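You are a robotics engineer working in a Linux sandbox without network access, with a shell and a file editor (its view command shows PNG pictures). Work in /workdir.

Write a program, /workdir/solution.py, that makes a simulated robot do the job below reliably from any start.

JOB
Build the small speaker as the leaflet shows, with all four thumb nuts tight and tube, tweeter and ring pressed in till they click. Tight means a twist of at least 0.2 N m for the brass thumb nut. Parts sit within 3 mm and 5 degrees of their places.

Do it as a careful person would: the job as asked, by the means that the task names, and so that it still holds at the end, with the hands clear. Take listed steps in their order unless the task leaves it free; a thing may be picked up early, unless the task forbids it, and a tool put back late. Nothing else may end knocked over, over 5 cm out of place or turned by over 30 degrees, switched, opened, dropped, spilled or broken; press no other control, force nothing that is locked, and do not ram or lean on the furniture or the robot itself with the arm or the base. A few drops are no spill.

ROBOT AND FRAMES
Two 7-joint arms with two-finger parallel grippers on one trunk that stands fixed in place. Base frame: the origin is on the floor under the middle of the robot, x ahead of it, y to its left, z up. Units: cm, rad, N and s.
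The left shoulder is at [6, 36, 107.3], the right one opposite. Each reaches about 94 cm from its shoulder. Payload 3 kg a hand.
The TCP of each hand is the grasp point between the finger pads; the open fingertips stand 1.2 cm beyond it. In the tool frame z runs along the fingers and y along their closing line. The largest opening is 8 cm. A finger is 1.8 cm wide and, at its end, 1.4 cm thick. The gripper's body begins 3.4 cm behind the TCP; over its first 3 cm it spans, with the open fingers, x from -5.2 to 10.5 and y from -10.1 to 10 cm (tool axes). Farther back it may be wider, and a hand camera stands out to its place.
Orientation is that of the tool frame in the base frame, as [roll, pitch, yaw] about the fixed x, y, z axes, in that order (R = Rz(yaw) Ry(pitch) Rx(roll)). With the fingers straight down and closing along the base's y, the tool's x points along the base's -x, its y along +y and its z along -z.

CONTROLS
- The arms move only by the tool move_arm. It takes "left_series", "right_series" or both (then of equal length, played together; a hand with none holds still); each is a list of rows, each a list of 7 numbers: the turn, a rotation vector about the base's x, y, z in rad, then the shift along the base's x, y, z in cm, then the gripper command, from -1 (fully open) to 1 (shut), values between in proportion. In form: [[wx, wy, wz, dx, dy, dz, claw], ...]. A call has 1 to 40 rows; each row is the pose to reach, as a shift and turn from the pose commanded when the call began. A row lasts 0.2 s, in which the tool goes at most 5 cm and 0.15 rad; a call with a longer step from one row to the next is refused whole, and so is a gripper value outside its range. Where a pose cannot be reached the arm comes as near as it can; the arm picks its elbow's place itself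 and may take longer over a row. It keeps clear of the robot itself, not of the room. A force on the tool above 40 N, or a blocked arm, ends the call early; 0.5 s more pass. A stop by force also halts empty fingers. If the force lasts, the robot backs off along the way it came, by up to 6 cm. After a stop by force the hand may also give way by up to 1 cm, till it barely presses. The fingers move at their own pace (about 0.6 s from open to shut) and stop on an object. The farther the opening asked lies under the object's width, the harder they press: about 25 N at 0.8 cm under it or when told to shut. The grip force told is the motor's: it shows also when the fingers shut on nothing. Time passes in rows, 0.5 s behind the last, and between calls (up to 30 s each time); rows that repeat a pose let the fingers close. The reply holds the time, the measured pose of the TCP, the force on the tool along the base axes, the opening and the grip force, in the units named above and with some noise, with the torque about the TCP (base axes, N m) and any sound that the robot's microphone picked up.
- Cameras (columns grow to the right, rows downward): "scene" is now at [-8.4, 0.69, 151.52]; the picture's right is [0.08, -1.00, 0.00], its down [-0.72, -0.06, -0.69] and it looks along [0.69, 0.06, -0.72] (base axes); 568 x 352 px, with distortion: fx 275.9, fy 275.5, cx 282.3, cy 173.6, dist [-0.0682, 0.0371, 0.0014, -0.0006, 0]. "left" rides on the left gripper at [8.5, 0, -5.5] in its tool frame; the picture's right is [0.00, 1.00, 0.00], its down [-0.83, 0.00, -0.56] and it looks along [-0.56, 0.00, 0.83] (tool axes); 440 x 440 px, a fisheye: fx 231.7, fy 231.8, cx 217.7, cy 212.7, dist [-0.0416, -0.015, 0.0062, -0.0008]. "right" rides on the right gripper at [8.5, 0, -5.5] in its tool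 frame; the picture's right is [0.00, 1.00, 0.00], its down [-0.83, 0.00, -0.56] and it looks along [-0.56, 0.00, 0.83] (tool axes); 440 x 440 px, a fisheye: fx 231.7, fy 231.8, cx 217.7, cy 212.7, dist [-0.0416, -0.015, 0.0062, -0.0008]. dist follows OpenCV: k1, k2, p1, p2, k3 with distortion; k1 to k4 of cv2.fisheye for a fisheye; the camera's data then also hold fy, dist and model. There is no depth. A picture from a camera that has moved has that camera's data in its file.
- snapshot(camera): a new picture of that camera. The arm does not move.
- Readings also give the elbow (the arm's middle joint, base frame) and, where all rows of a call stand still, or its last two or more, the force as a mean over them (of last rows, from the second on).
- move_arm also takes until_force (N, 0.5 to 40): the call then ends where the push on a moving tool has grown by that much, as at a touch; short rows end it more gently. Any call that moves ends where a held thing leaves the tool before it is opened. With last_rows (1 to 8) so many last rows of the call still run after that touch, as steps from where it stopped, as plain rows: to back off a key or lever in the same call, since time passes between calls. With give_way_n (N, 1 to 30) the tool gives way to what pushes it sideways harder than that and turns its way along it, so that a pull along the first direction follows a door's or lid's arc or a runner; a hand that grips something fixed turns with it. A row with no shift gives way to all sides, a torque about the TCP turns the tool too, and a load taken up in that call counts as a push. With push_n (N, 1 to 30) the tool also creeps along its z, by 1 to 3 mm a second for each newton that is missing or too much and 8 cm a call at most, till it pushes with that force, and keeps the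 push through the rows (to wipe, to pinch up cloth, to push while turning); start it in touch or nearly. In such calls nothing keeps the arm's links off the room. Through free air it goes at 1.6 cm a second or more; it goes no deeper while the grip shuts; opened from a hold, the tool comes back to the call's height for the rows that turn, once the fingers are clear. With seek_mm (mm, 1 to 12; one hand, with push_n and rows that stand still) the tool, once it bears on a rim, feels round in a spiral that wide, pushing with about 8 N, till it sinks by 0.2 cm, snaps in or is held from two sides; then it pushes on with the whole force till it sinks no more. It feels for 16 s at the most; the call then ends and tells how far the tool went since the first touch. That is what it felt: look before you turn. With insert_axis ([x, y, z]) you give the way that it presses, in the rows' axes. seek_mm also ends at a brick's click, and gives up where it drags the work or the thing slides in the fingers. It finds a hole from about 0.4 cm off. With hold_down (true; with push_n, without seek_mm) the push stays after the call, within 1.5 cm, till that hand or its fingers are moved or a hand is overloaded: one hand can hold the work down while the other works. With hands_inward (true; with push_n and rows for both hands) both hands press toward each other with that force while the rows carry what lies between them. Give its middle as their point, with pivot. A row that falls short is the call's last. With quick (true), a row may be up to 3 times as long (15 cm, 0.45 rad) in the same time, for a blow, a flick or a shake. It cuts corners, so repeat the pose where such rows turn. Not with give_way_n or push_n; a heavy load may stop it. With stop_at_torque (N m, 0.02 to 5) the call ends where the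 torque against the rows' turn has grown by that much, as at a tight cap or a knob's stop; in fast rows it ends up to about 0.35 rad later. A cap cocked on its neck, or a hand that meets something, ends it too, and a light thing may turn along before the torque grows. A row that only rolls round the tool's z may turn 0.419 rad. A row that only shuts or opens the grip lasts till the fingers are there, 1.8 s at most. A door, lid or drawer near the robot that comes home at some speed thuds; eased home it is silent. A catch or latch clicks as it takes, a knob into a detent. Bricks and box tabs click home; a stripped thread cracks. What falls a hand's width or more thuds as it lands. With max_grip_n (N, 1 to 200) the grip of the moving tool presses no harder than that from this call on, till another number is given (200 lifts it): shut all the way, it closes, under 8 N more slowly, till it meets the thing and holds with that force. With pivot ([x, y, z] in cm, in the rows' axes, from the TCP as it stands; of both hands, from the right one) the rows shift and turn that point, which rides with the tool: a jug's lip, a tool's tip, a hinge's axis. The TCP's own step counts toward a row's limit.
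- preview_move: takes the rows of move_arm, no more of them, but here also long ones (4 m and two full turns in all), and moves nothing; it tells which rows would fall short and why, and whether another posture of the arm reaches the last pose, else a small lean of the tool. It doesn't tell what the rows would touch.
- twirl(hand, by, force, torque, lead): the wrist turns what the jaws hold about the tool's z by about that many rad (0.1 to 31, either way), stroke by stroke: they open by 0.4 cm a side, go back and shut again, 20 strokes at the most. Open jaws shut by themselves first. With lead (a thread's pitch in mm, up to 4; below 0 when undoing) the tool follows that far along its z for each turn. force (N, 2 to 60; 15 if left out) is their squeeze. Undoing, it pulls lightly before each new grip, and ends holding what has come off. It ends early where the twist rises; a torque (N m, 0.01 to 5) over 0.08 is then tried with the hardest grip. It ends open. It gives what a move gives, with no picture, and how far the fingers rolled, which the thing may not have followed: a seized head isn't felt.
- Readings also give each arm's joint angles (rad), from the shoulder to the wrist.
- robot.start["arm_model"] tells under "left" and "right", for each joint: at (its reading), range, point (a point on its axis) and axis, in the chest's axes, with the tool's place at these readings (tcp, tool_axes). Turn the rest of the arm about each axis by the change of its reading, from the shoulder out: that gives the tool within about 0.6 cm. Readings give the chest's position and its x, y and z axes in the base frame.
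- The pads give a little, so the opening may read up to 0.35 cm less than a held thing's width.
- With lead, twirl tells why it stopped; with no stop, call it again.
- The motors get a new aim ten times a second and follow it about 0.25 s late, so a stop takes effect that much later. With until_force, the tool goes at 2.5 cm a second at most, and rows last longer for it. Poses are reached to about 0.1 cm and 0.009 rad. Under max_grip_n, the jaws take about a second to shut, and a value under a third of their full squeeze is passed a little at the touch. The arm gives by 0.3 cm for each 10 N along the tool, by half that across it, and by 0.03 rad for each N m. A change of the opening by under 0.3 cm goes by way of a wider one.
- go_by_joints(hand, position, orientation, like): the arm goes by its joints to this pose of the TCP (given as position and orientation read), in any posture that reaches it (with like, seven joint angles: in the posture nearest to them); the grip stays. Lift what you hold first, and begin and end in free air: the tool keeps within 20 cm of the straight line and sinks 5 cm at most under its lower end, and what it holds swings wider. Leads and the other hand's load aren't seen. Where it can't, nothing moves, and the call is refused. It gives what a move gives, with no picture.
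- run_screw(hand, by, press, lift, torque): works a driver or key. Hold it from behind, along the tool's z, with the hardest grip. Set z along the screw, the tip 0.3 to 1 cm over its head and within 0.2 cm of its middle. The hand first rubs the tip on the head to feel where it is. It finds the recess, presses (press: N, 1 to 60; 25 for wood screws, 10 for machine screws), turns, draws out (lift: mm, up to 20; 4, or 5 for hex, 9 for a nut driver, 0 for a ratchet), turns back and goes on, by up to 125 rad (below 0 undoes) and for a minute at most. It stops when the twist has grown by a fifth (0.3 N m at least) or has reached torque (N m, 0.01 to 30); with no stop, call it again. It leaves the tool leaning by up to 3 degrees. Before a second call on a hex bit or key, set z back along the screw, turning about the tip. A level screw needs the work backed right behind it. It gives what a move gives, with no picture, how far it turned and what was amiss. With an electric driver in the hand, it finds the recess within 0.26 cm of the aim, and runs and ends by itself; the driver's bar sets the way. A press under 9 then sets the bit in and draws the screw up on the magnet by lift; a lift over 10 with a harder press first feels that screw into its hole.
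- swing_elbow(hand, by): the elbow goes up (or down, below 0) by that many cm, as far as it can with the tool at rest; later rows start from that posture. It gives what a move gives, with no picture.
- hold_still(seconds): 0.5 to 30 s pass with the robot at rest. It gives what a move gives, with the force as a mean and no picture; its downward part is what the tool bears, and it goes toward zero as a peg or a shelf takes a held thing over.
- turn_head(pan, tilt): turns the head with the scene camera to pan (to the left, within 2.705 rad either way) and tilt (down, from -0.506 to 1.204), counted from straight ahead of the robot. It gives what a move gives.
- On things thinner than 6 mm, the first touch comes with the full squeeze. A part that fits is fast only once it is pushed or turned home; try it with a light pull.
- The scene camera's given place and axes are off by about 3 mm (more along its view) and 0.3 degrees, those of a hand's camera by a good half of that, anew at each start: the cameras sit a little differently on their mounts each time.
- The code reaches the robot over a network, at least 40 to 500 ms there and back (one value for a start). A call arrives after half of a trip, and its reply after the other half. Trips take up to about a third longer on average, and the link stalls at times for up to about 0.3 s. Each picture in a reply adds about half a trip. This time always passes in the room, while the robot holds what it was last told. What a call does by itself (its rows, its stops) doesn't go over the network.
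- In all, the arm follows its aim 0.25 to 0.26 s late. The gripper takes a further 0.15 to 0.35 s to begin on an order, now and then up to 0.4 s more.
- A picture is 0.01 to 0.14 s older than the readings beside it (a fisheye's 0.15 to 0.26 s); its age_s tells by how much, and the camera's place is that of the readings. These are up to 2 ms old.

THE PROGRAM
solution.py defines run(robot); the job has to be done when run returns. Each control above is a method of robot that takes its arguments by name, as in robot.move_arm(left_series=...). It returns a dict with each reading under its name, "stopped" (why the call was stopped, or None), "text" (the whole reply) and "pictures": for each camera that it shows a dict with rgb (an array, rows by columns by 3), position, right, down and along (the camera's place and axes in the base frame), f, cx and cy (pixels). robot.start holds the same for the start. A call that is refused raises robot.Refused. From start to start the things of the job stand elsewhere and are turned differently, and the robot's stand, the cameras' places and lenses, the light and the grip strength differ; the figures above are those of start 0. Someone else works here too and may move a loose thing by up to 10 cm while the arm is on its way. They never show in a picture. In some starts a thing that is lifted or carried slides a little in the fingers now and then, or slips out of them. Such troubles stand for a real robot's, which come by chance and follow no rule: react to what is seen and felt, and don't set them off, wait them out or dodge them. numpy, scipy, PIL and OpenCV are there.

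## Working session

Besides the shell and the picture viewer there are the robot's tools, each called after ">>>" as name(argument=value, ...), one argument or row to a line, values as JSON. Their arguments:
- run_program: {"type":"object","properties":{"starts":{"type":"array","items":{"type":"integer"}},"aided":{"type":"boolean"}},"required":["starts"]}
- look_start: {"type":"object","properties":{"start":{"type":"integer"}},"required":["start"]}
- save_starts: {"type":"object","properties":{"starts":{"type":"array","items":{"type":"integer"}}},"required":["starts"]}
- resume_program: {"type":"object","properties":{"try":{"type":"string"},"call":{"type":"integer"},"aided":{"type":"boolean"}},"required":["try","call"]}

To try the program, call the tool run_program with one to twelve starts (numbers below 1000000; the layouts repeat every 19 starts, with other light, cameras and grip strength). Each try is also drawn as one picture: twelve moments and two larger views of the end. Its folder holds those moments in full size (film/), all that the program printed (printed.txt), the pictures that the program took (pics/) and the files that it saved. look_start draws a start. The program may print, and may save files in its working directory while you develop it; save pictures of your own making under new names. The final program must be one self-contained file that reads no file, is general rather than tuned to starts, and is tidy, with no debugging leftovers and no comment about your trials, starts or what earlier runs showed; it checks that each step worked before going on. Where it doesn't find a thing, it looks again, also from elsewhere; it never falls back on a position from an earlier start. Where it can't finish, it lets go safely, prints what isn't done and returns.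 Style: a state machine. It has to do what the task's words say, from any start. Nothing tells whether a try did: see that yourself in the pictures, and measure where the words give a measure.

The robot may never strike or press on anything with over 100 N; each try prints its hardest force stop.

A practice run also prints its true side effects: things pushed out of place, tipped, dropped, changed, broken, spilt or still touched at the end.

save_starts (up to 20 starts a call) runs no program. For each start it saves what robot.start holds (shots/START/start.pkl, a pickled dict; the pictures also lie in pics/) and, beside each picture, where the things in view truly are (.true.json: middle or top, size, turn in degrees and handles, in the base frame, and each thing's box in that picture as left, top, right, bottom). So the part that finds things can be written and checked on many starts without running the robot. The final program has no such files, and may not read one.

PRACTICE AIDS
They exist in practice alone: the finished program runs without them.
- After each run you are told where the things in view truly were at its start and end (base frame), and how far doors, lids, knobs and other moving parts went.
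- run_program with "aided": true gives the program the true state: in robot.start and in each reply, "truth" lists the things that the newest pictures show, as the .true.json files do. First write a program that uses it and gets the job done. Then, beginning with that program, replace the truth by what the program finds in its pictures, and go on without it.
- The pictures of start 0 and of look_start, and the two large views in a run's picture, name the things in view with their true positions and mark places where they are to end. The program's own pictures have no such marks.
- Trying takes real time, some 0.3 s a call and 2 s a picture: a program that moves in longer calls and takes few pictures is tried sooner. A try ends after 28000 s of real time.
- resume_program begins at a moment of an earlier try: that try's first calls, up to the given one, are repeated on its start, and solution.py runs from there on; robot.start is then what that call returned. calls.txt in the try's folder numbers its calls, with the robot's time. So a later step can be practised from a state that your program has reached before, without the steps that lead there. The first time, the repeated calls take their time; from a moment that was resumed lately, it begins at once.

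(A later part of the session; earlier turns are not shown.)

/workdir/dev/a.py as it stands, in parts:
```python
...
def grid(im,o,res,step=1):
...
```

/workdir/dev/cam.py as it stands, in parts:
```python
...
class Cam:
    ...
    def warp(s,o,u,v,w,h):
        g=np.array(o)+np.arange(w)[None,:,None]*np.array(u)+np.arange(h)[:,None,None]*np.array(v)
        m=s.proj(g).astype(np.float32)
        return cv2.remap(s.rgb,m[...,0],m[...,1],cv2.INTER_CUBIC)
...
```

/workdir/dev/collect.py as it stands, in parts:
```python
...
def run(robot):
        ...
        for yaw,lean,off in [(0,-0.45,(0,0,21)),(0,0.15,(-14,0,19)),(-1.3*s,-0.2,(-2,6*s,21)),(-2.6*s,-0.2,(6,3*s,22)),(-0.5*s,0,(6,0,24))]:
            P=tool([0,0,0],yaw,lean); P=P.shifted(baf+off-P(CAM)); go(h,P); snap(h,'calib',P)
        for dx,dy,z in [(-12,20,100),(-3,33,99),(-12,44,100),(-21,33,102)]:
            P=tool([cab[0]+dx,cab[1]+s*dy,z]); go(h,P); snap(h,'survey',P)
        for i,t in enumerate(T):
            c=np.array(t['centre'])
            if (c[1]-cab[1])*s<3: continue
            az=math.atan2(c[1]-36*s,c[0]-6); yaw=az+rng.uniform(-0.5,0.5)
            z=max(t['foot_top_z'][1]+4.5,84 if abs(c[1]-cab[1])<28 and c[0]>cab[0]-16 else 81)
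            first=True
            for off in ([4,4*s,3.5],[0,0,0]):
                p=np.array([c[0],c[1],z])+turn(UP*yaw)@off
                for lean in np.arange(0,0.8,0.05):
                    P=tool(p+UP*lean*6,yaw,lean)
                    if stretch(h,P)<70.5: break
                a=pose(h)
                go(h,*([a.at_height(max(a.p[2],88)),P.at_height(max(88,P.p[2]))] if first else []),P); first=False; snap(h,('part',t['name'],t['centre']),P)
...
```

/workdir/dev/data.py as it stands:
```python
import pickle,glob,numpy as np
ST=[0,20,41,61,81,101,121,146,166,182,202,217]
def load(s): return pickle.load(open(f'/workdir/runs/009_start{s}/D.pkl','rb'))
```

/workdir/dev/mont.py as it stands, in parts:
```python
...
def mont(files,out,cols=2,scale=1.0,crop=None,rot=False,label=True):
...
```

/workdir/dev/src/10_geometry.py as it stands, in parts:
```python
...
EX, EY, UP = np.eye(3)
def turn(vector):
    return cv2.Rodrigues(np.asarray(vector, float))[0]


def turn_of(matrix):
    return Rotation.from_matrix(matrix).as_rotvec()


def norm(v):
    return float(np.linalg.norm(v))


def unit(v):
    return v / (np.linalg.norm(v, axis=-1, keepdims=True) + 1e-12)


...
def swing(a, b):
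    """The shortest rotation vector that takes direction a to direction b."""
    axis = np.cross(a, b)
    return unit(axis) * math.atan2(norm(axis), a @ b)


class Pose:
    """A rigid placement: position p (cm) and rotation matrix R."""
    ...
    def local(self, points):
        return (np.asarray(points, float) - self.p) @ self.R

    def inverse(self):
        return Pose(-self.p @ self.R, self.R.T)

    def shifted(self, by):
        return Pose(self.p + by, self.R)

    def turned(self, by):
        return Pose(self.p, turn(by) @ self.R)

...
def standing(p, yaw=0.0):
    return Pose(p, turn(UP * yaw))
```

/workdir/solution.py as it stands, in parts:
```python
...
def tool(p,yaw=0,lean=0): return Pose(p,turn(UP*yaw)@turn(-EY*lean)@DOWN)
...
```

View /tmp/m.png

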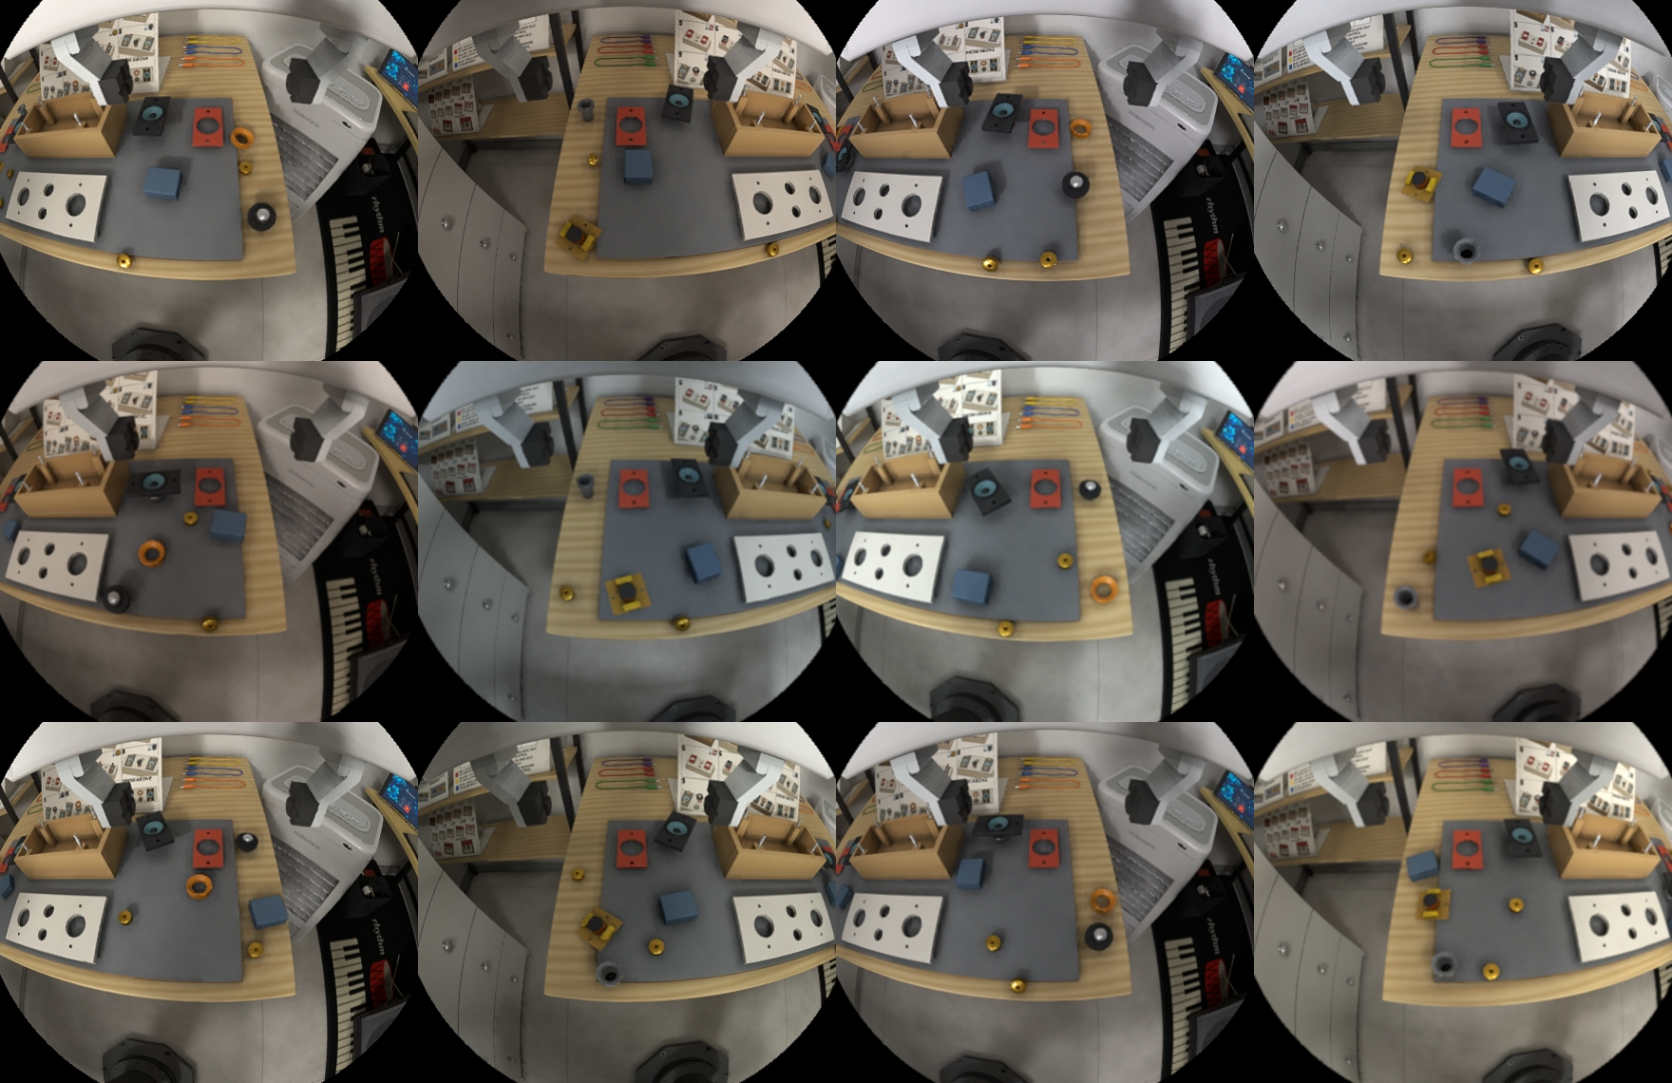

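```bash
cd /workdir/dev; cat > b.py <<'E'
from data import *; from mont import mont; from cam import *; from a import grid
from scipy.spatial.transform import Rotation as Ro
np.set_printoptions(precision=2,suppress=True)
for k,s in enumerate(ST):
    D=load(s)
    for i,p in enumerate(D[1:]):
        h='left' if np.linalg.norm(p['reading']['left_position']-p['goal'][0])<np.linalg.norm(p['reading']['right_position']-p['goal'][0]) else 'right'
        R=Ro.from_euler('xyz',p['reading'][h+'_orientation']).as_matrix()
        e=np.array([*(p['reading'][h+'_position']-p['goal'][0]),*Ro.from_matrix(R@p['goal'][1].T).as_rotvec()])
        if abs(e[:3]).max()>0.6 or abs(e[3:]).max()>0.03: print(s,i,h,e,p['reading'][h+'_joint angles'])
F=sorted(glob.glob('../runs/006_start9/pics/*right.png'))[-3:]
L=[]
for f,c in [(F[1],[71.5,-7.7,81.8]),(F[1],[71.5,-7.7,75.0]),(F[0],[71.5,-7.7,75.0]),(F[2],[54,-7.7,75.4])]:
    r=0.025; im=Cam(f).warp(np.array(c)+[7,5,0],[0,-r,0],[-r,0,0],800,560); L.append(grid((255*(im/255)**0.7).astype(np.uint8),(-5,-7),r))
mont(L,'/tmp/m.png',2)
E
python b.py
```

```text
0 27 right [-1.44 -0.38 -0.46 -0.03 -0.    0.22] [0.635, 1.244, -0.012, 0.433, -0.012, 1.475, -0.089]
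20 0 left [-2.14  3.77  1.8   0.   -0.04  0.  ] [0.487, 1.274, 0.115, 0.45, 0.098, 1.775, 0.548]
20 4 left [-5.96  1.49 -1.6   0.1  -0.   -0.9 ] [0.572, 1.243, 0.243, 0.476, -0.328, 1.456, -0.703]
41 23 right [-0.9  -1.41  0.85 -0.   -0.02 -0.  ] [0.435, 1.309, 0.164, 0.414, 0.045, 1.805, 0.513]
41 27 right [-2.96 -0.74 -0.71 -0.04 -0.    0.42] [0.504, 1.244, 0.197, 0.449, -0.23, 1.473, -0.33]
81 0 left [-1.08  1.82  0.84 -0.   -0.02  0.  ] [0.464, 1.361, 0.187, 0.319, 0.037, 1.836, 0.541]
81 4 left [-3.55  0.94 -0.94  0.06  0.   -0.51] [0.695, 1.251, -0.386, 0.463, 0.309, 1.475, -0.478]
101 0 left [-1.08  1.57  0.55  0.   -0.02 -0.  ] [0.44, 1.248, 0.126, 0.531, 0.086, 1.749, 0.503]
101 4 left [-3.12  0.74 -0.89  0.05 -0.   -0.47] [0.518, 1.248, 0.175, 0.443, -0.215, 1.47, -0.368]
166 42 right [ 0.77  0.07 -0.25 -0.01  0.    0.  ] [0.017, 0.833, -0.129, 1.414, 0.112, 0.906, -0.161]
202 4 left [-0.54  0.06 -0.18  0.    0.   -0.06] [0.449, 1.23, 0.155, 0.456, -0.15, 1.464, -0.04]
202 23 right [-0.91 -1.46  0.64  0.   -0.02 -0.  ] [0.414, 1.265, 0.202, 0.501, 0.019, 1.763, 0.517]
202 27 right [-2.96 -0.85 -0.78 -0.05 -0.    0.44] [0.496, 1.223, 0.215, 0.489, -0.248, 1.457, -0.342]
```

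View /tmp/m.png

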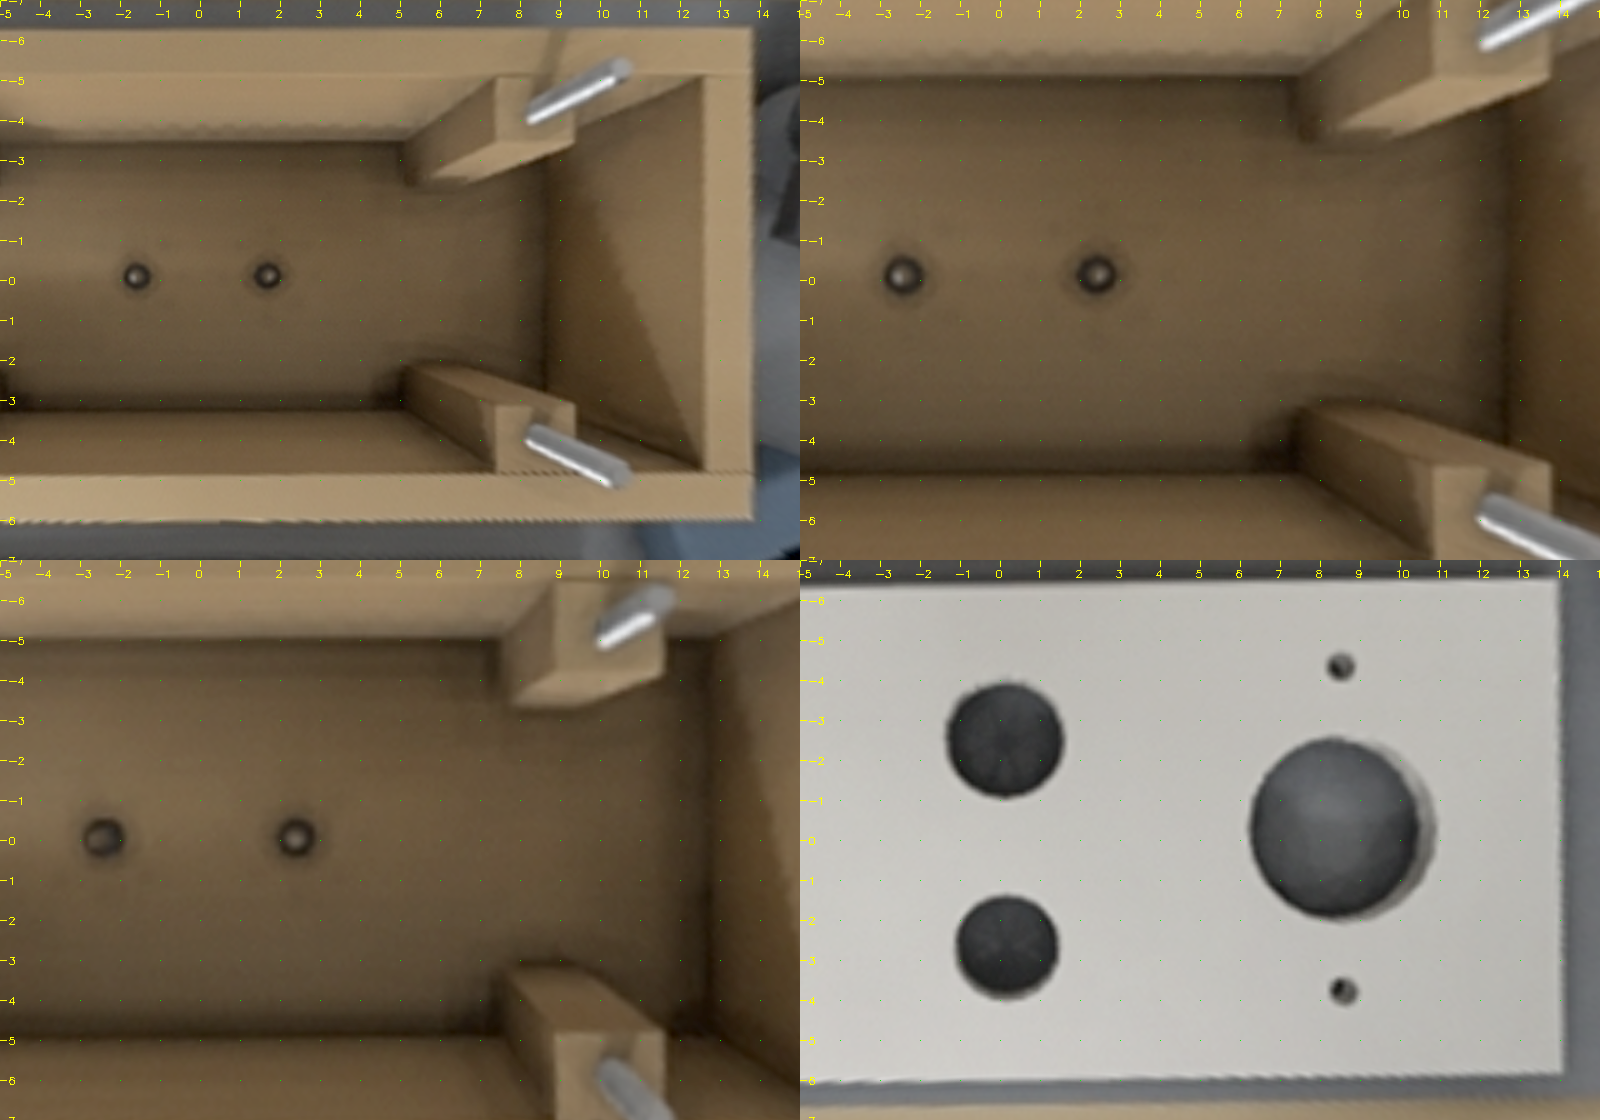

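```bash
cd /workdir/dev; cat > src/20_solids.py <<'E'
# ---------------------------------------------------------------- shapes of the things

(AIR, WOOD, STEEL, WHITE, BLACK, BLUE, RED, TEAL, BRASS, ORANGE, GREY, OCHRE, YELLOW, COPPER,
 FELT, PINE) = range(16)


def block(stuff, half_x, half_y, z0, z1, x=0.0, y=0.0):
    return 0, stuff, x, y, z0, z1, half_x, half_y


def cone(stuff, r0, r1, z0, z1, x=0.0, y=0.0):
    return 1, stuff, x, y, z0, z1, r0, r1


def rod(stuff, r, z0, z1, x=0.0, y=0.0):
    return cone(stuff, r, r, z0, z1, x, y)


class Solid:
    """A body of upright blocks and cones. Later shapes override earlier ones; AIR cuts away."""

    def __init__(self, *shapes, step=0.25):
        self.shapes = shapes
        self.step = step
        kind, stuff, self.x, self.y, self.z0, self.z1, self.a, self.b = np.array(shapes, float).T
        self.round = kind > 0
        self.stuff = np.append(AIR, stuff).astype(int)
        self.slope = (self.b - self.a) / (self.z1 - self.z0)
        full = stuff != AIR
        wide = np.maximum(self.a, self.b)
        half = np.c_[np.where(self.round, wide, self.a), np.where(self.round, wide, self.b)]
        self.low = np.c_[np.c_[self.x, self.y] - half, self.z0][full].min(0)
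        self.high = np.c_[np.c_[self.x, self.y] + half, self.z1][full].max(0)
        self.middle = (self.low + self.high) / 2
        self.radius = norm(self.high - self.middle)
        self._creases = None
        self._skin = None

    def shape_at(self, points):
        """Number (from 1) of the last shape that holds each point."""
        x, y, z = (points[..., i, None] for i in range(3))
        x, y = x - self.x, y - self.y
        inside = np.where(self.round, np.hypot(x, y) < self.a + self.slope * (z - self.z0),
                          (abs(x) < self.a) & (abs(y) < self.b)) & (z >= self.z0) & (z < self.z1)
        return (inside * np.arange(1, len(self.x) + 1, dtype=np.uint8)).max(-1)

    def stuff_at(self, points):
        return self.stuff[self.shape_at(points)]

    def cast(self, eye, rays):
        """Depth and stuff of the first hit of each ray (inf and AIR for a miss)."""
        dx, dy, dz = (np.where(abs(c) < 1e-9, 1e-9, c)[:, None] for c in rays.T)
        ox, oy = eye[0] - self.x, eye[1] - self.y

        def slab(low, high, d):
            return np.minimum(low / d, high / d), np.maximum(low / d, high / d)

        x0, x1 = slab(-self.a - ox, self.a - ox, dx)
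        y0, y1 = slab(-self.b - oy, self.b - oy, dy)
        z0, z1 = slab(self.z0 - eye[2], self.z1 - eye[2], dz)
        r, dr = self.a + self.slope * (eye[2] - self.z0), self.slope * dz
        qa = dx * dx + dy * dy - dr * dr
        qb = ox * dx + oy * dy - r * dr
        root = np.sqrt(np.maximum(qb * qb - qa * (ox * ox + oy * oy - r * r), 0))
        c0, c1 = slab(-qb - root, -qb + root, qa)
        c0, c1 = (np.where(qa > 0, c0, np.where(dr > 0, c1, -1e9)),
                  np.where(qa > 0, c1, np.where(dr > 0, 1e9, c0)))
        enter = np.maximum(z0, np.where(self.round, c0, np.maximum(x0, y0)))
        leave = np.minimum(z1, np.where(self.round, c1, np.minimum(x1, y1)))
        marks = np.c_[enter, leave].astype(np.float32) + 1e-3
        found = np.zeros(marks.shape, np.uint8)
        for k, stuff in enumerate(self.stuff[1:]):
            found[(marks > enter[:, k, None]) & (marks < leave[:, k, None])] = stuff
        marks[(found == AIR) | (marks < 0)] = np.inf
        first = (np.arange(len(rays)), marks.argmin(1))
        return marks[first], np.where(np.isfinite(marks[first]), found[first], AIR)

    def _spaced(self, length, least=2):
        n = max(least, round(length / self.step))
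        return (np.arange(n) + 0.5) / n

    @property
    def creases(self):
        """Points on the sharp edges, with their tangents and the directions toward the air."""
        if self._creases is None:
            points, tangents = [], []
            for kind, _, x, y, z0, z1, a, b in self.shapes:
                if kind:
                    for r, z in ((a, z0), (b, z1)):
                        t = self._spaced(2 * math.pi * r, 12) * 2 * math.pi
                        points.append(np.c_[x + r * np.cos(t), y + r * np.sin(t), z + 0 * t])
                        tangents.append(np.c_[-np.sin(t), np.cos(t), 0 * t])
                    continue
                half = np.array([a, b, (z1 - z0) / 2])
                for k, s, t in itertools.product(range(3), (-1, 1), (-1, 1)):
                    run = self._spaced(2 * half[k]) * 2 - 1
                    points.append(np.roll(np.c_[run, s + 0 * run, t + 0 * run], k, 1) * half + [x, y, (z0 + z1) / 2])
                    tangents.append(np.tile(np.eye(3)[k], (len(run), 1)))
            points, tangents = np.vstack(points), np.vstack(tangents)
            once = np.unique(points.round(3), axis=0, return_index=True)[1]
            points, tangents = points[once], tangents[once]
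            u = unit(np.cross(tangents, np.where(abs(tangents[:, 2:]) > 0.5, EX, UP)))
            t = (np.arange(24)[:, None, None] + 0.5) * math.pi / 12
            around = np.cos(t) * u + np.sin(t) * np.cross(tangents, u)
            stuff = self.stuff_at(points + 0.01 * around)
            air = stuff == AIR
            mixed = stuff.max(0) != np.where(air, 99, stuff).min(0)
            sharp = (air.sum(0) > 0) & (air.sum(0) < 24) & (mixed | (abs(air.sum(0) - 12) > 2))
            self._creases = points[sharp], tangents[sharp], unit((around * air[..., None]).sum(0))[sharp]
        return self._creases

    def outlines(self, eye):
        """As creases, with the lines added where the cones' sides turn away from the eye."""
        parts = [self.creases]
        for (kind, stuff, x, y, z0, z1, a, b), slope in zip(self.shapes, self.slope):
            share = (a + slope * (eye[2] - z0)) / (math.hypot(eye[0] - x, eye[1] - y) + 1e-9)
            if not kind or stuff == AIR or abs(share) >= 1:
                continue
            run = self._spaced(z1 - z0, 1)[:, None]
            for side in (-1, 1):
                t = math.atan2(eye[1] - y, eye[0] - x) + side * math.acos(share)
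                out = np.array([math.cos(t), math.sin(t), 0])
                line = (b - a) * out + (z1 - z0) * UP
                parts.append(([x, y, z0] + a * out + run * line, 0 * run + line / norm(line), 0 * run + out))
        return [np.vstack(column) for column in zip(*parts)]

    @property
    def skin(self):
        """Points that cover the body, for tests of clearance."""
        if self._skin is None:
            axes = [np.linspace(a + 0.02, b - 0.02, max(2, round((b - a) / 0.8))) for a, b in zip(self.low, self.high)]
            grid = np.stack(np.meshgrid(*axes), -1).reshape(-1, 3)
            self._skin = np.vstack([self.creases[0], grid[self.stuff_at(grid) != AIR]])
        return self._skin


STUD_X, BAY_Y, PEG_Y = 4.05, 8.5, 2.4
TUBE_X, TWEETER_X = -2.85, 2.35
FLOOR, RIM, STUD_TOP = 1.2, 8.0, 11.0
STUDS = [(x * STUD_X, y * BAY_Y) for y in (1, -1) for x in (1, -1)]

CABINET = Solid(
    block(WOOD, 6.25, 14, 0, RIM), block(AIR, 5.05, 12.8, FLOOR, RIM),
    *[block(WOOD, 0.9, 1.0, FLOOR, RIM, math.copysign(4.15, x), y) for x, y in STUDS],
    *[rod(STEEL, 0.3, RIM, STUD_TOP, x, y) for x, y in STUDS],
    *[rod(BLACK, 0.45, FLOOR, 1.7, 0, y) for y in (PEG_Y, -PEG_Y)],
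    *[rod(STEEL, 0.2, 1.7, 2.3, 0, y) for y in (PEG_Y, -PEG_Y)], step=0.6)
BAFFLE = Solid(
    block(WHITE, 6.25, 14, 0, 0.9), rod(AIR, 1.47, 0, 0.9, TWEETER_X), rod(AIR, 1.28, 0, 0.9, TUBE_X),
    *[rod(AIR, 2.35, 0, 0.9, 0, y) for y in (BAY_Y, -BAY_Y)],
    *[rod(AIR, 0.36, 0, 0.9, x, y) for x, y in STUDS], step=0.4)
BOARD = Solid(
    block(OCHRE, 2.9, 3.0, 0, 0.16), *[rod(AIR, 0.25, 0, 0.16, 0, y) for y in (PEG_Y, -PEG_Y)],
    *[block(YELLOW, 0.45, 1.25, 0.16, 0.96, x) for x in (2.2, -2.2)],
    rod(BLACK, 1.3, 0.16, 0.3), rod(COPPER, 1.2, 0.3, 1.62), rod(BLACK, 1.3, 1.62, 1.76))
PAD = Solid(block(BLUE, 2.9, 2.4, 0, 2.5))
GASKET = Solid(
    block(RED, 5.2, 2.9, 0, 0.3), rod(AIR, 2.35, 0, 0.3), *[rod(AIR, 0.36, 0, 0.3, x) for x in (STUD_X, -STUD_X)],
    step=0.3)
WOOFER = Solid(
    rod(STEEL, 2.0, 0, 1.8), cone(BLACK, 1.7, 2.25, 1.8, 3.4), block(BLACK, 5.2, 2.9, 3.4, 4.2),
    cone(BLACK, 2.55, 2.3, 4.2, 4.45), cone(TEAL, 0.8, 2.05, 3.0, 4.2), cone(AIR, 0.7, 2.0, 3.1, 4.2),
    cone(AIR, 2.0, 2.25, 4.2, 4.45), cone(BLACK, 0.7, 0.4, 3.1, 3.45),
    *[rod(AIR, 0.36, 3.4, 4.2, x) for x in (STUD_X, -STUD_X)], step=0.3)
NUT = Solid(rod(BRASS, 0.75, 0, 0.35), rod(BRASS, 1.22, 0.35, 1.4), rod(AIR, 0.3, 0, 1.4), step=0.15)
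TUBE = Solid(rod(GREY, 1.25, 0, 3.6), rod(GREY, 1.8, 3.6, 4.5), rod(AIR, 1.0, 0, 3.8), cone(AIR, 1.0, 1.5, 3.8, 4.5),
             step=0.2)
TWEETER = Solid(
    rod(STEEL, 1.43, 0, 1.6), rod(BLACK, 2.3, 1.6, 2.5), rod(BLACK, 1.2, 2.5, 3.2),
    cone(STEEL, 1.05, 0.7, 3.2, 3.55), cone(STEEL, 0.7, 0.1, 3.55, 3.7), step=0.2)
RING = Solid(rod(ORANGE, 2.25, 0, 1.3), rod(AIR, 1.25, 0, 0.7), cone(AIR, 1.25, 2.15, 0.7, 1.3), step=0.2)


def hand_blocks(gap):
    """The hand at this opening as blocks in the tool frame: fingers first, then body, camera and wrist."""
    finger = [(0.9, 0.0, 1.4, -0.7, 1.2), (1.0, 0.7, 1.95, -1.5, -0.7), (1.05, 1.2, 2.5, -2.3, -1.5),
              (1.05, 0.8, 2.6, -3.4, -2.3)]
    return [block(BLACK, hx, (y1 - y0) / 2, z0, z1, 0, side * (gap + y0 + y1) / 2)
            for hx, y0, y1, z0, z1 in finger for side in (1, -1)] + [
        block(WHITE, 1.7, 10.1, -4.0, -3.4), block(WHITE, 2.7, 10.2, -10.0, -3.9),
        block(BLACK, 1.4, 1.8, -8.3, -4.5, -3.8), block(BLACK, 1.7, 1.5, -8.6, -4.9, 9.3),
        block(BLACK, 2.7, 0.8, -10.0, -7.0, 5.3), block(WHITE, 5.0, 5.0, -24.0, -10.0)]


E
cat > src/30_views.py <<'E'
# ---------------------------------------------------------------- pictures

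CAMERA_PITCH = math.atan2(8.5, 12.5)
CAMERA_MOUNT = Pose([8.5, 0, -5.5], turn(-EY * CAMERA_PITCH) @ turn(UP * math.pi / 2))


def sample(image, pixels, smooth=cv2.INTER_LINEAR):
    """The image's values at an array of (column, row) places."""
    places = pixels.reshape(-1, 2).astype(np.float32)
    padded = np.resize(places, (len(places) // 1024 + 1, 1024, 2)) if len(places) else np.zeros((1, 1, 2), np.float32)
    values = cv2.remap(image, padded, None, smooth)
    return values.reshape(-1, *image.shape[2:])[:len(places)].reshape(*pixels.shape[:-1], *image.shape[2:])


class Camera:
    """What has been learnt of one camera: how it sits on its mount, and its colour cast."""

    def __init__(self):
        self.seat = Pose()
        self.white = np.zeros(3)
        self.masks = {}


class View:
    """One picture with its geometry."""

    def __init__(self, picture, camera, gap=None):
        self.camera = camera
        self.rgb = np.asarray(picture["rgb"], np.uint8)
        u, _, vt = np.linalg.svd(np.array([picture["right"], picture["down"], picture["along"]], float).T)
        self.told = Pose(picture["position"], u @ vt)
        self.tool = self.told @ CAMERA_MOUNT.inverse()
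        self.focus = np.array([picture["f"], picture.get("fy", picture["f"])], float)
        self.centre = np.array([picture["cx"], picture["cy"]], float)
        self.k = np.append(np.array(picture.get("dist", []), float), np.zeros(5))
        self.fisheye = picture.get("model") == "fisheye"
        self.free = self._free_pixels(gap)
        self._slopes = None
        self._tones = None
        self._odds = {}

    @property
    def pose(self):
        return self.told @ self.camera.seat

    def _distort(self, q):
        k = self.k
        if self.fisheye:
            r = np.hypot(q[..., 0], q[..., 1]) + 1e-12
            t = np.minimum(np.arctan2(r, q[..., 2]), 1.5)
            s = t * t
            return q[..., :2] * (t * (1 + s * (k[0] + s * (k[1] + s * (k[2] + s * k[3])))) / r)[..., None]
        x, y = (np.clip(q[..., i] / np.maximum(q[..., 2], 1e-3), -2, 2) for i in (0, 1))
        s = x * x + y * y
        g = 1 + s * (k[0] + s * (k[1] + s * k[4]))
        return np.stack([x * g + 2 * k[2] * x * y + k[3] * (s + 2 * x * x),
                         y * g + k[2] * (s + 2 * y * y) + 2 * k[3] * x * y], -1)

    def project(self, points):
        return self._distort(self.pose.local(points)) * self.focus + self.centre

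    def _own_rays(self, pixels):
        goal = (np.asarray(pixels, float) - self.centre) / self.focus
        m = goal.copy()
        for _ in range(7):
            t = np.linalg.norm(m, axis=-1, keepdims=True) + 1e-12
            q = np.concatenate([m * np.sin(t) / t, np.cos(t)] if self.fisheye else [m, 1 + 0 * t], -1)
            m += goal - self._distort(q)
        return unit(q)

    def rays(self, pixels):
        return self._own_rays(pixels) @ self.pose.R.T

    def _free_pixels(self, gap):
        """1 where the picture shows the room, 0 on the robot's own hand and outside the lens."""
        key = None if gap is None else round(gap * 5)
        if key not in self.camera.masks:
            rows, columns = self.rgb.shape[:2]
            free = np.zeros((rows, columns), np.uint8)
            free[3:-3, 3:-3] = 1
            if gap is not None:
                pixels = np.stack(np.meshgrid(np.arange(0.5, columns, 2), np.arange(0.5, rows, 2)), -1)
                rays = self._own_rays(pixels).reshape(-1, 3)
                depth, _ = Solid(*hand_blocks(gap)[:10]).cast(CAMERA_MOUNT.p, rays @ CAMERA_MOUNT.R.T)
                clear = (np.isinf(depth) & (rays[:, 2] > 0.5)).reshape(pixels.shape[:2]).astype(np.uint8)
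                free &= cv2.erode(cv2.resize(clear, (columns, rows)), np.ones((11, 11), np.uint8))
            self.camera.masks[key] = free
        return self.camera.masks[key]

    def shows(self, points, others=()):
        """Which of the points are in the picture and not hidden by the other (solid, pose) pairs."""
        seen = sample(self.free, self.project(points), cv2.INTER_NEAREST) > 0
        eye = self.pose.p
        far = np.linalg.norm(points - eye, axis=1)
        rays = (points - eye) / far[:, None]
        for solid, pose in others:
            middle = pose(solid.middle) - eye
            along = np.clip(rays @ middle, 0, far)
            near = seen & (np.linalg.norm(rays * along[:, None] - middle, axis=1) < solid.radius)
            if near.any():
                seen[near] = solid.cast(pose.local(eye), rays[near] @ pose.R)[0] > far[near] - 0.3
        return seen

    @property
    def slopes(self):
        """Colour gradients along the columns and along the rows."""
        if self._slopes is None:
            lab = cv2.cvtColor(self.rgb.astype(np.float32) / 255, cv2.COLOR_RGB2Lab)
            lab[..., 0] = 60 * np.log(lab[..., 0] + 20)
            lab = cv2.GaussianBlur(lab, (0, 0), 0.6)
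            self._slopes = [cv2.Scharr(lab, cv2.CV_32F, *order, scale=1 / 32) for order in ((1, 0), (0, 1))]
        return self._slopes

    @property
    def raw_tones(self):
        """Log brightness, red over green, and green over blue."""
        if self._tones is None:
            r, g, b = cv2.split(np.log(cv2.GaussianBlur(self.rgb.astype(np.float32), (0, 0), 0.7) + 12))
            self._tones = cv2.merge([(r + g) / 2, r - g, g - b])
        return self._tones


E
cat > src/40_fit.py <<'E'
# ---------------------------------------------------------------- fitting shapes to pictures

class Trace:
    """The visible edges of a solid in one view, and the picture's edges found across them."""

    def __init__(self, view, solid, pose, others=()):
        self.view = view
        eye = pose.local(view.pose.p)
        points, tangents, outs = solid.outlines(eye)
        probes = points + 0.015 * outs - eye
        far = np.linalg.norm(probes, axis=1)
        keep = solid.cast(eye, probes / far[:, None])[0] > far - 0.01
        self.possible = int(keep.sum())
        keep[keep] = view.shows(pose(points[keep]), others)
        self.points, tangents = pose(points[keep]), tangents[keep] @ pose.R.T
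        places = view.project(self.points + np.vstack([np.zeros(3), 0.01 * np.eye(3)])[:, None])
        self.pixels = places[0]
        rates = (places[1:] - self.pixels) * 100
        self.along = unit(np.einsum("nk,knu->nu", tangents, rates))
        self.across = self.along[:, ::-1] * [1, -1]
        self.rate = np.einsum("nu,knu->nk", self.across, rates)
        aside = unit(self.rate) @ pose.R * (1.5 / np.linalg.norm(self.rate, axis=1, keepdims=True))
        depth, stuff = solid.cast(eye, unit(np.vstack([points[keep] - aside, points[keep] + aside]) - eye))
        depth, self.sides = np.minimum(depth, 1e3).reshape(2, -1), stuff.reshape(2, -1)
        self.weight = np.where(self.sides[0] != self.sides[1], 1.0, np.where(abs(depth[0] - depth[1]) > 0.5, 0.6, 0.35))

    def measure(self, reach):
        """Look so many pixels to both sides; note the place and the worth of every edge found."""
        steps = np.arange(-reach - 0.5, reach + 0.6, 0.5)
        places = self.pixels[:, None] + steps[:, None] * self.across[:, None]
        gx, gy = (sample(g, places, cv2.INTER_CUBIC) for g in self.view.slopes)
        nx, ny = self.across[:, 0, None, None], self.across[:, 1, None, None]
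        across = gx * nx + gy * ny
        power, stray = np.linalg.norm(across, axis=2), np.linalg.norm(gx * ny - gy * nx, axis=2)[:, 1:-1]
        a, b, c = power[:, :-2], power[:, 1:-1], power[:, 2:]
        clean = np.maximum(b * b - 3 * stray * stray, 0)
        self.worth = ((b > a) & (b >= c)) * clean / (clean + 1.0)
        self.offset = steps[1:-1] + np.clip(0.25 * (c - a) / np.maximum(2 * b - a - c, 1e-6), -0.3, 0.3)
        self.light = across[:, 1:-1, 0]
        return self

    def match(self, moved, spread):
        """For edges that have moved so far: where the picture wants them, and how surely."""
        near = self.worth * np.exp(-0.5 * ((self.offset - moved[:, None]) / spread) ** 2)
        total = near.sum(1)
        return (near * self.offset).sum(1) / (total + 1e-9), self.weight * total / (total + 0.25)

    def support(self, spread=0.8):
        return (self.worth * np.exp(-0.5 * (self.offset / spread) ** 2)).max(1)

    def jacobian(self, about):
        return np.c_[self.rate, np.cross(self.points - about, self.rate)]


def stiffness(shift, rotation, axes=np.eye(3)):
    """The weight of a belief about a pose, from its spreads along and about the given axes."""
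    frame = np.kron(np.eye(2), axes)
    spreads = np.append(np.broadcast_to(shift, 3), np.broadcast_to(rotation, 3))
    return frame @ np.diag(spreads ** -2.0) @ frame.T


LOOSE = stiffness(1.0, 0.4)
LEVEL = stiffness(1.0, (0.001, 0.001, 0.4))


def fit(solid, pose, views, others=(), belief=LOOSE, prior=None, reaches=(5, 2.5, 2)):
    """Move the solid till its edges lie on those of the pictures, held to the prior by the belief."""
    prior = prior or pose
    for reach in reaches:
        traces = [Trace(view, solid, pose, others).measure(reach + 1) for view in views]
        middle = pose(solid.middle)
        jacobians = [trace.jacobian(middle) for trace in traces]
        back = np.append(prior(solid.middle) - middle, turn_of(prior.R @ pose.R.T))
        step = np.zeros(6)
        for spread in np.geomspace(reach * 0.5, max(0.6, reach * 0.2), 6):
            normal, side = belief.copy(), belief @ back
            for trace, jacobian in zip(traces, jacobians):
                wanted, sure = trace.match(jacobian @ step, spread)
                weighted = jacobian.T * (sure / (0.6 + spread ** 2))
                normal += weighted @ jacobian
                side += weighted @ wanted
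            step = np.linalg.solve(normal, side)
        R = turn(step[3:]) @ pose.R
        pose = Pose(middle + step[:3] - R @ solid.middle, R)
    return pose


def edge_support(solid, pose, views, others=()):
    """The share of the solid's visible edges that the pictures confirm."""
    traces = [Trace(view, solid, pose, others).measure(2) for view in views]
    return sum(t.weight @ t.support() for t in traces) / (sum(t.weight.sum() for t in traces) + 3)


def calibrate(camera, views, bodies):
    """Find the camera's seat together with the poses of the level (solid, pose) pairs that its views show."""
    bodies = list(bodies)
    size = 6 + 6 * len(bodies)
    for reach in (7, 4, 2.5, 2):
        rows = []
        for view, (k, (solid, pose)) in itertools.product(views, enumerate(bodies)):
            trace = Trace(view, solid, pose, bodies[:k] + bodies[k + 1:]).measure(reach + 1)
            jacobian = np.zeros((len(trace.points), size))
            jacobian[:, :6] = -trace.jacobian(view.pose.p) @ np.kron(np.eye(2), view.pose.R)
            jacobian[:, 6 * k + 6:6 * k + 12] = trace.jacobian(pose.p)
            rows.append((trace, jacobian))
        belief = np.kron(np.eye(len(bodies) + 1), LEVEL)
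        belief[:6, :6] = stiffness(0.15, 0.003)
        back = np.concatenate([-camera.seat.p, -turn_of(camera.seat.R)]
                              + [np.append(np.zeros(3), swing(pose.axis, UP)) for _, pose in bodies])
        step = np.zeros(size)
        for spread in np.geomspace(reach * 0.5, max(0.6, reach * 0.2), 6):
            normal, side = belief.copy(), belief @ back
            for trace, jacobian in rows:
                wanted, sure = trace.match(jacobian @ step, spread)
                weighted = jacobian.T * (sure / (0.6 + spread ** 2))
                normal += weighted @ jacobian
                side += weighted @ wanted
            step = np.linalg.solve(normal, side)
        steps = step.reshape(-1, 2, 3)
        camera.seat = camera.seat @ Pose(steps[0, 0], turn(steps[0, 1]))
        bodies = [(solid, pose.shifted(shift).turned(by)) for (solid, pose), (shift, by) in zip(bodies, steps[1:])]
    return [pose for _, pose in bodies]


E
cat > lib.py <<'E'
import glob as _g, pickle, time
exec(compile(''.join(open(f).read() for f in sorted(_g.glob('/workdir/dev/src/*.py'))),'SRC','exec'))
np.set_printoptions(precision=3,suppress=True,linewidth=200)
from mont import mont
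def draw(view,bodies,others=(),size=300,pad=10,text='',crop=None):
    T=[Trace(view,s,p,others).measure(2) for s,p in bodies]
    px=view.project(bodies[0][1](bodies[0][0].creases[0])); px=np.clip(px,0,view.rgb.shape[1::-1]); c=(px.min(0)+px.max(0))/2; h=(px.max(0)-px.min(0)).max()/2+pad
    if crop: c=np.array(crop[:2]);h=crop[2]
    k=size/2/h*(-1 if view.fisheye else 1); M=np.array([[k,0,size/2-k*c[0]],[0,k,size/2-k*c[1]]])
    im=cv2.warpAffine((255*(view.rgb[:,:,::-1]/255)**0.75).astype(np.uint8),M,(size,size),flags=cv2.INTER_CUBIC)
    for t in T:
        for q,s in zip(t.pixels@M[:,:2].T+M[:,2],t.support()):
            u,v=int(round(q[0])),int(round(q[1]))
            if 0<=u<size and 0<=v<size: im[v:v+2,u:u+1]=(0,255,0) if s>0.4 else (255,0,255)
    cv2.putText(im,text,(2,11),0,0.4,(0,255,255))
    return im
E
cat > cal.py <<'E'
from lib import *; from data import *
import collections
out={}; RES=collections.defaultdict(list)
for s in ST:
    D=load(s); T=D[0]['truth']
    for h,P in (('left',[p for p in D if p['tag']=='calib'][:5]),('right',[p for p in D if p['tag']=='calib'][5:])):
        res=[]
        for mode in (1,0):
            cam=Camera(); V=[View(p,cam,8.0) for p in P]
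            if mode:
                for v,p in zip(V,P): v.told=Pose(p['reading'][h+'_position'],Rotation.from_euler('xyz',p['reading'][h+'_orientation']).as_matrix())@CAMERA_MOUNT
            B=[(S,standing([*t['centre'][:2],t['foot_top_z'][0]],math.radians(t['yaw']+90))) for S,n in((CABINET,'cabinet'),(BAFFLE,'baffle')) for t in T if n in t['name']]
            t0=time.time(); Q=calibrate(cam,V,B); dt=time.time()-t0
            res.append(edge_support(BAFFLE,Q[1],V))
        print(s,h[0],cam.seat.p,turn_of(cam.seat.R)*57.3,Q[0].p-B[0][1].p,Q[1].p-B[1][1].p,np.array(res),round(edge_support(CABINET,Q[0],V),2))
        out[s,h]=(cam.seat.p,cam.seat.R,[(q.p,q.R) for q in Q])
print(dt); pickle.dump(out,open('cal.pkl','wb'))
E
python cal.py
```

```text
0 l [ 0.085  0.205 -0.112] [ 0.004 -0.014 -0.026] [ 0.01  -0.122 -0.108] [ 0.008 -0.086 -0.081] [0.843 0.853] 0.63
0 r [-0.06   0.089  0.294] [0.153 0.022 0.391] [ 0.01  -0.147 -0.256] [ 0.012 -0.072 -0.178] [0.837 0.84 ] 0.59
20 l [-0.038  0.015 -0.265] [-0.042 -0.027 -0.158] [-0.005  0.019  0.278] [-0.006  0.043  0.296] [0.869 0.852] 0.66
20 r [ 0.08  -0.056  0.111] [-0.126  0.015 -0.091] [ 0.082  0.064 -0.046] [ 0.063  0.038 -0.041] [0.83  0.841] 0.66
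41 l [ 0.073  0.156 -0.345] [-0.046  0.067  0.044] [ 0.008  0.01  -0.001] [-0.008  0.02   0.03 ] [0.882 0.886] 0.68
41 r [ 0.12   0.176 -0.115] [0.069 0.039 0.164] [ 0.005 -0.003 -0.056] [-0.022  0.016  0.003] [0.88  0.876] 0.67
61 l [-0.086  0.105  0.287] [ 0.08  -0.072  0.071] [ 0.068  0.012 -0.054] [ 0.04   0.023 -0.036] [0.879 0.844] 0.67
61 r [ 0.008 -0.175 -0.258] [0.025 0.047 0.041] [ 0.034  0.015 -0.095] [ 0.033  0.002 -0.042] [0.802 0.801] 0.6
81 l [0.082 0.075 0.311] [0.121 0.06  0.09 ] [ 0.032 -0.068 -0.047] [ 0.037 -0.005 -0.009] [0.782 0.781] 0.61
81 r [ 0.193 -0.187  0.156] [-0.007  0.126 -0.166] [ 0.069 -0.038 -0.145] [ 0.039 -0.007 -0.134] [0.833 0.795] 0.6
101 l [-0.007  0.1   -0.06 ] [-0.053  0.3   -0.1  ] [ 0.035 -0.065 -0.057] [ 0.047 -0.086 -0.023] [0.802 0.814] 0.63
101 r [-0.083  0.067  0.044] [ 0.05  -0.014  0.039] [ 0.042 -0.094 -0.031] [ 0.036 -0.088  0.016] [0.877 0.88 ] 0.63
121 l [0.122 0.222 0.222] [ 0.024 -0.048 -0.16 ] [-0.003 -0.039 -0.149] [-0.037 -0.038 -0.101] [0.883 0.869] 0.66
121 r [ 0.158 -0.089  0.332] [-0.086  0.182 -0.132] [-0.    -0.026 -0.206] [-0.016 -0.027 -0.129] [0.833 0.812] 0.6
146 l [ 0.084  0.009 -0.025] [ 0.087  0.063 -0.195] [ 0.013 -0.023 -0.045] [ 0.028 -0.023  0.023] [0.755 0.754] 0.59
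146 r [ 0.153  0.036 -0.173] [-0.038 -0.056  0.119] [ 0.026 -0.028 -0.076] [ 0.004 -0.029 -0.02 ] [0.88 0.88] 0.65
166 l [ 0.041 -0.109  0.359] [ 0.012  0.106 -0.242] [ 0.088  0.01  -0.015] [ 0.094  0.014 -0.019] [0.814 0.812] 0.63
166 r [-0.03   0.117 -0.156] [ 0.068  0.247 -0.014] [ 0.076 -0.028  0.044] [ 0.061 -0.012  0.052] [0.873 0.866] 0.66
182 l [-0.075  0.019  0.139] [-0.039  0.139 -0.011] [-0.047 -0.084 -0.1  ] [-0.044 -0.078 -0.049] [0.866 0.873] 0.65
182 r [ 0.013  0.155 -0.169] [-0.11   0.108 -0.025] [ 0.008 -0.061 -0.104] [-0.026 -0.062 -0.068] [0.878 0.855] 0.64
202 l [ 0.077 -0.126 -0.045] [ 0.276  0.04  -0.04 ] [-0.017 -0.025 -0.089] [-0.031 -0.035 -0.048] [0.877 0.869] 0.65
202 r [0.183 0.086 0.077] [ 0.164 -0.106  0.192] [-0.012 -0.058  0.01 ] [-0.036 -0.034  0.049] [0.854 0.85 ] 0.63
217 l [-0.01  -0.036 -0.033] [ 0.024 -0.031  0.115] [ 0.054  0.002 -0.163] [ 0.074  0.091 -0.118] [0.818 0.808] 0.62
217 r [ 0.013 -0.011  0.219] [-0.104 -0.071 -0.135] [ 0.065  0.017 -0.1  ] [ 0.063  0.063 -0.062] [0.824 0.818] 0.62
0.2131054401397705
```

```bash
cd /workdir/dev; cat > b.py <<'E'
from lib import *; from data import *
C=pickle.load(open('cal.pkl','rb')); L=[]
for s,h in [(0,'right'),(41,'left'),(146,'left'),(121,'right')]:
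    D=load(s); P=[p for p in D if p['tag']=='calib'][5*(h=='right'):][:5]
    cam=Camera(); cam.seat=Pose(*C[s,h][:2]); B=[(S,Pose(*q)) for S,q in zip((CABINET,BAFFLE),C[s,h][2])]
    for p in P:
        v=View(p,cam,8.0); t=Trace(v,*B[1],B[:1]).measure(3)
        J=np.c_[t.across,np.sum(t.across*(t.pixels-t.pixels.mean(0)),1)/100,np.sum(t.along*(t.pixels-t.pixels.mean(0)),1)/100]
        w,su=t.match(np.zeros(len(J)),0.8); su=su*(t.weight==1)
        k=np.abs(t.offset-w[:,None]).argmin(1); li=t.light[np.arange(len(k)),k]; J=np.c_[J,np.tanh(li/8)]
        x=np.linalg.lstsq(J*su[:,None],w*su,rcond=None)[0]; print(s,h,x,np.sqrt(np.average((w-J@x)**2,weights=su)).round(2))
        if s==0 and len(L)<2 and p is not P[0]: L.append(draw(v,B,size=800,crop=(220,200,170)))
mont(L,'/tmp/m.png',2)
E
python b.py
cat > t.py <<'E'
def run(robot):
    np.set_printoptions(precision=3,suppress=True,linewidth=200)
    h='right'; D=[]
    for d,w in (([8,6,-5],0.5),([0.3,0,0],0),([-0.1,0.1,0],0)):
        r=robot.move_arm(right_series=[[0,0,w*i/4,*[float(x*i/4) for x in d],-1] for i in (1,2,3,4,4)])
        for k in range(4):
            p=robot.snapshot(camera=h)['pictures'][h]; v=View(p,Camera()); D.append(p)
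            print(r['t'],r[h+'_position'],r[h+'_orientation'],v.tool.p,Rotation.from_matrix(v.tool.R).as_euler('xyz'),r['chest position'], np.array(cv2.phaseCorrelate(*[q['rgb'][100:260,140:300,1].astype(float) for q in (D[-1-k],D[-1])],cv2.createHanningWindow((160,160),cv2.CV_64F))[0]))
            r=robot.hold_still(seconds=0.5+k)
E
cat src/{10,20,30}*.py t.py > ../solution.py
```

```text
0 right [ 0.398 -0.007  0.296 -0.022  0.036] 0.31
0 right [-0.002  0.072 -0.039  0.047  0.065] 0.2
0 right [-0.152 -0.388  0.068 -0.086  0.032] 0.36
0 right [-0.192  0.18  -0.091 -0.142  0.051] 0.3
0 right [-0.15  -0.278 -0.064  0.334  0.09 ] 0.33
41 left [0.227 0.011 0.147 0.032 0.113] 0.28
41 left [-0.161  0.051  0.136  0.019  0.167] 0.16
41 left [-0.127  0.05   0.081 -0.071  0.097] 0.33
41 left [ 0.047 -0.07   0.013  0.037  0.091] 0.28
41 left [-0.04   0.07   0.158 -0.091  0.18 ] 0.29
146 left [ 0.078 -0.099  0.068 -0.092 -0.31 ] 0.4
146 left [-0.067 -0.222 -0.186  0.087 -0.253] 0.25
146 left [-0.211 -0.075 -0.065 -0.103 -0.304] 0.37
146 left [ 0.032  0.019 -0.15   0.078 -0.284] 0.42
146 left [ 0.086  0.239  0.137 -0.066 -0.332] 0.4
121 right [ 0.162 -0.141  0.215  0.048 -0.184] 0.37
121 right [-0.108 -0.192 -0.206  0.051 -0.113] 0.19
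121 right [-0.009  0.035  0.053 -0.039 -0.184] 0.35
121 right [ 0.061 -0.097 -0.057 -0.094 -0.146] 0.37
121 right [-0.079  0.235  0.028  0.203 -0.142] 0.41
```

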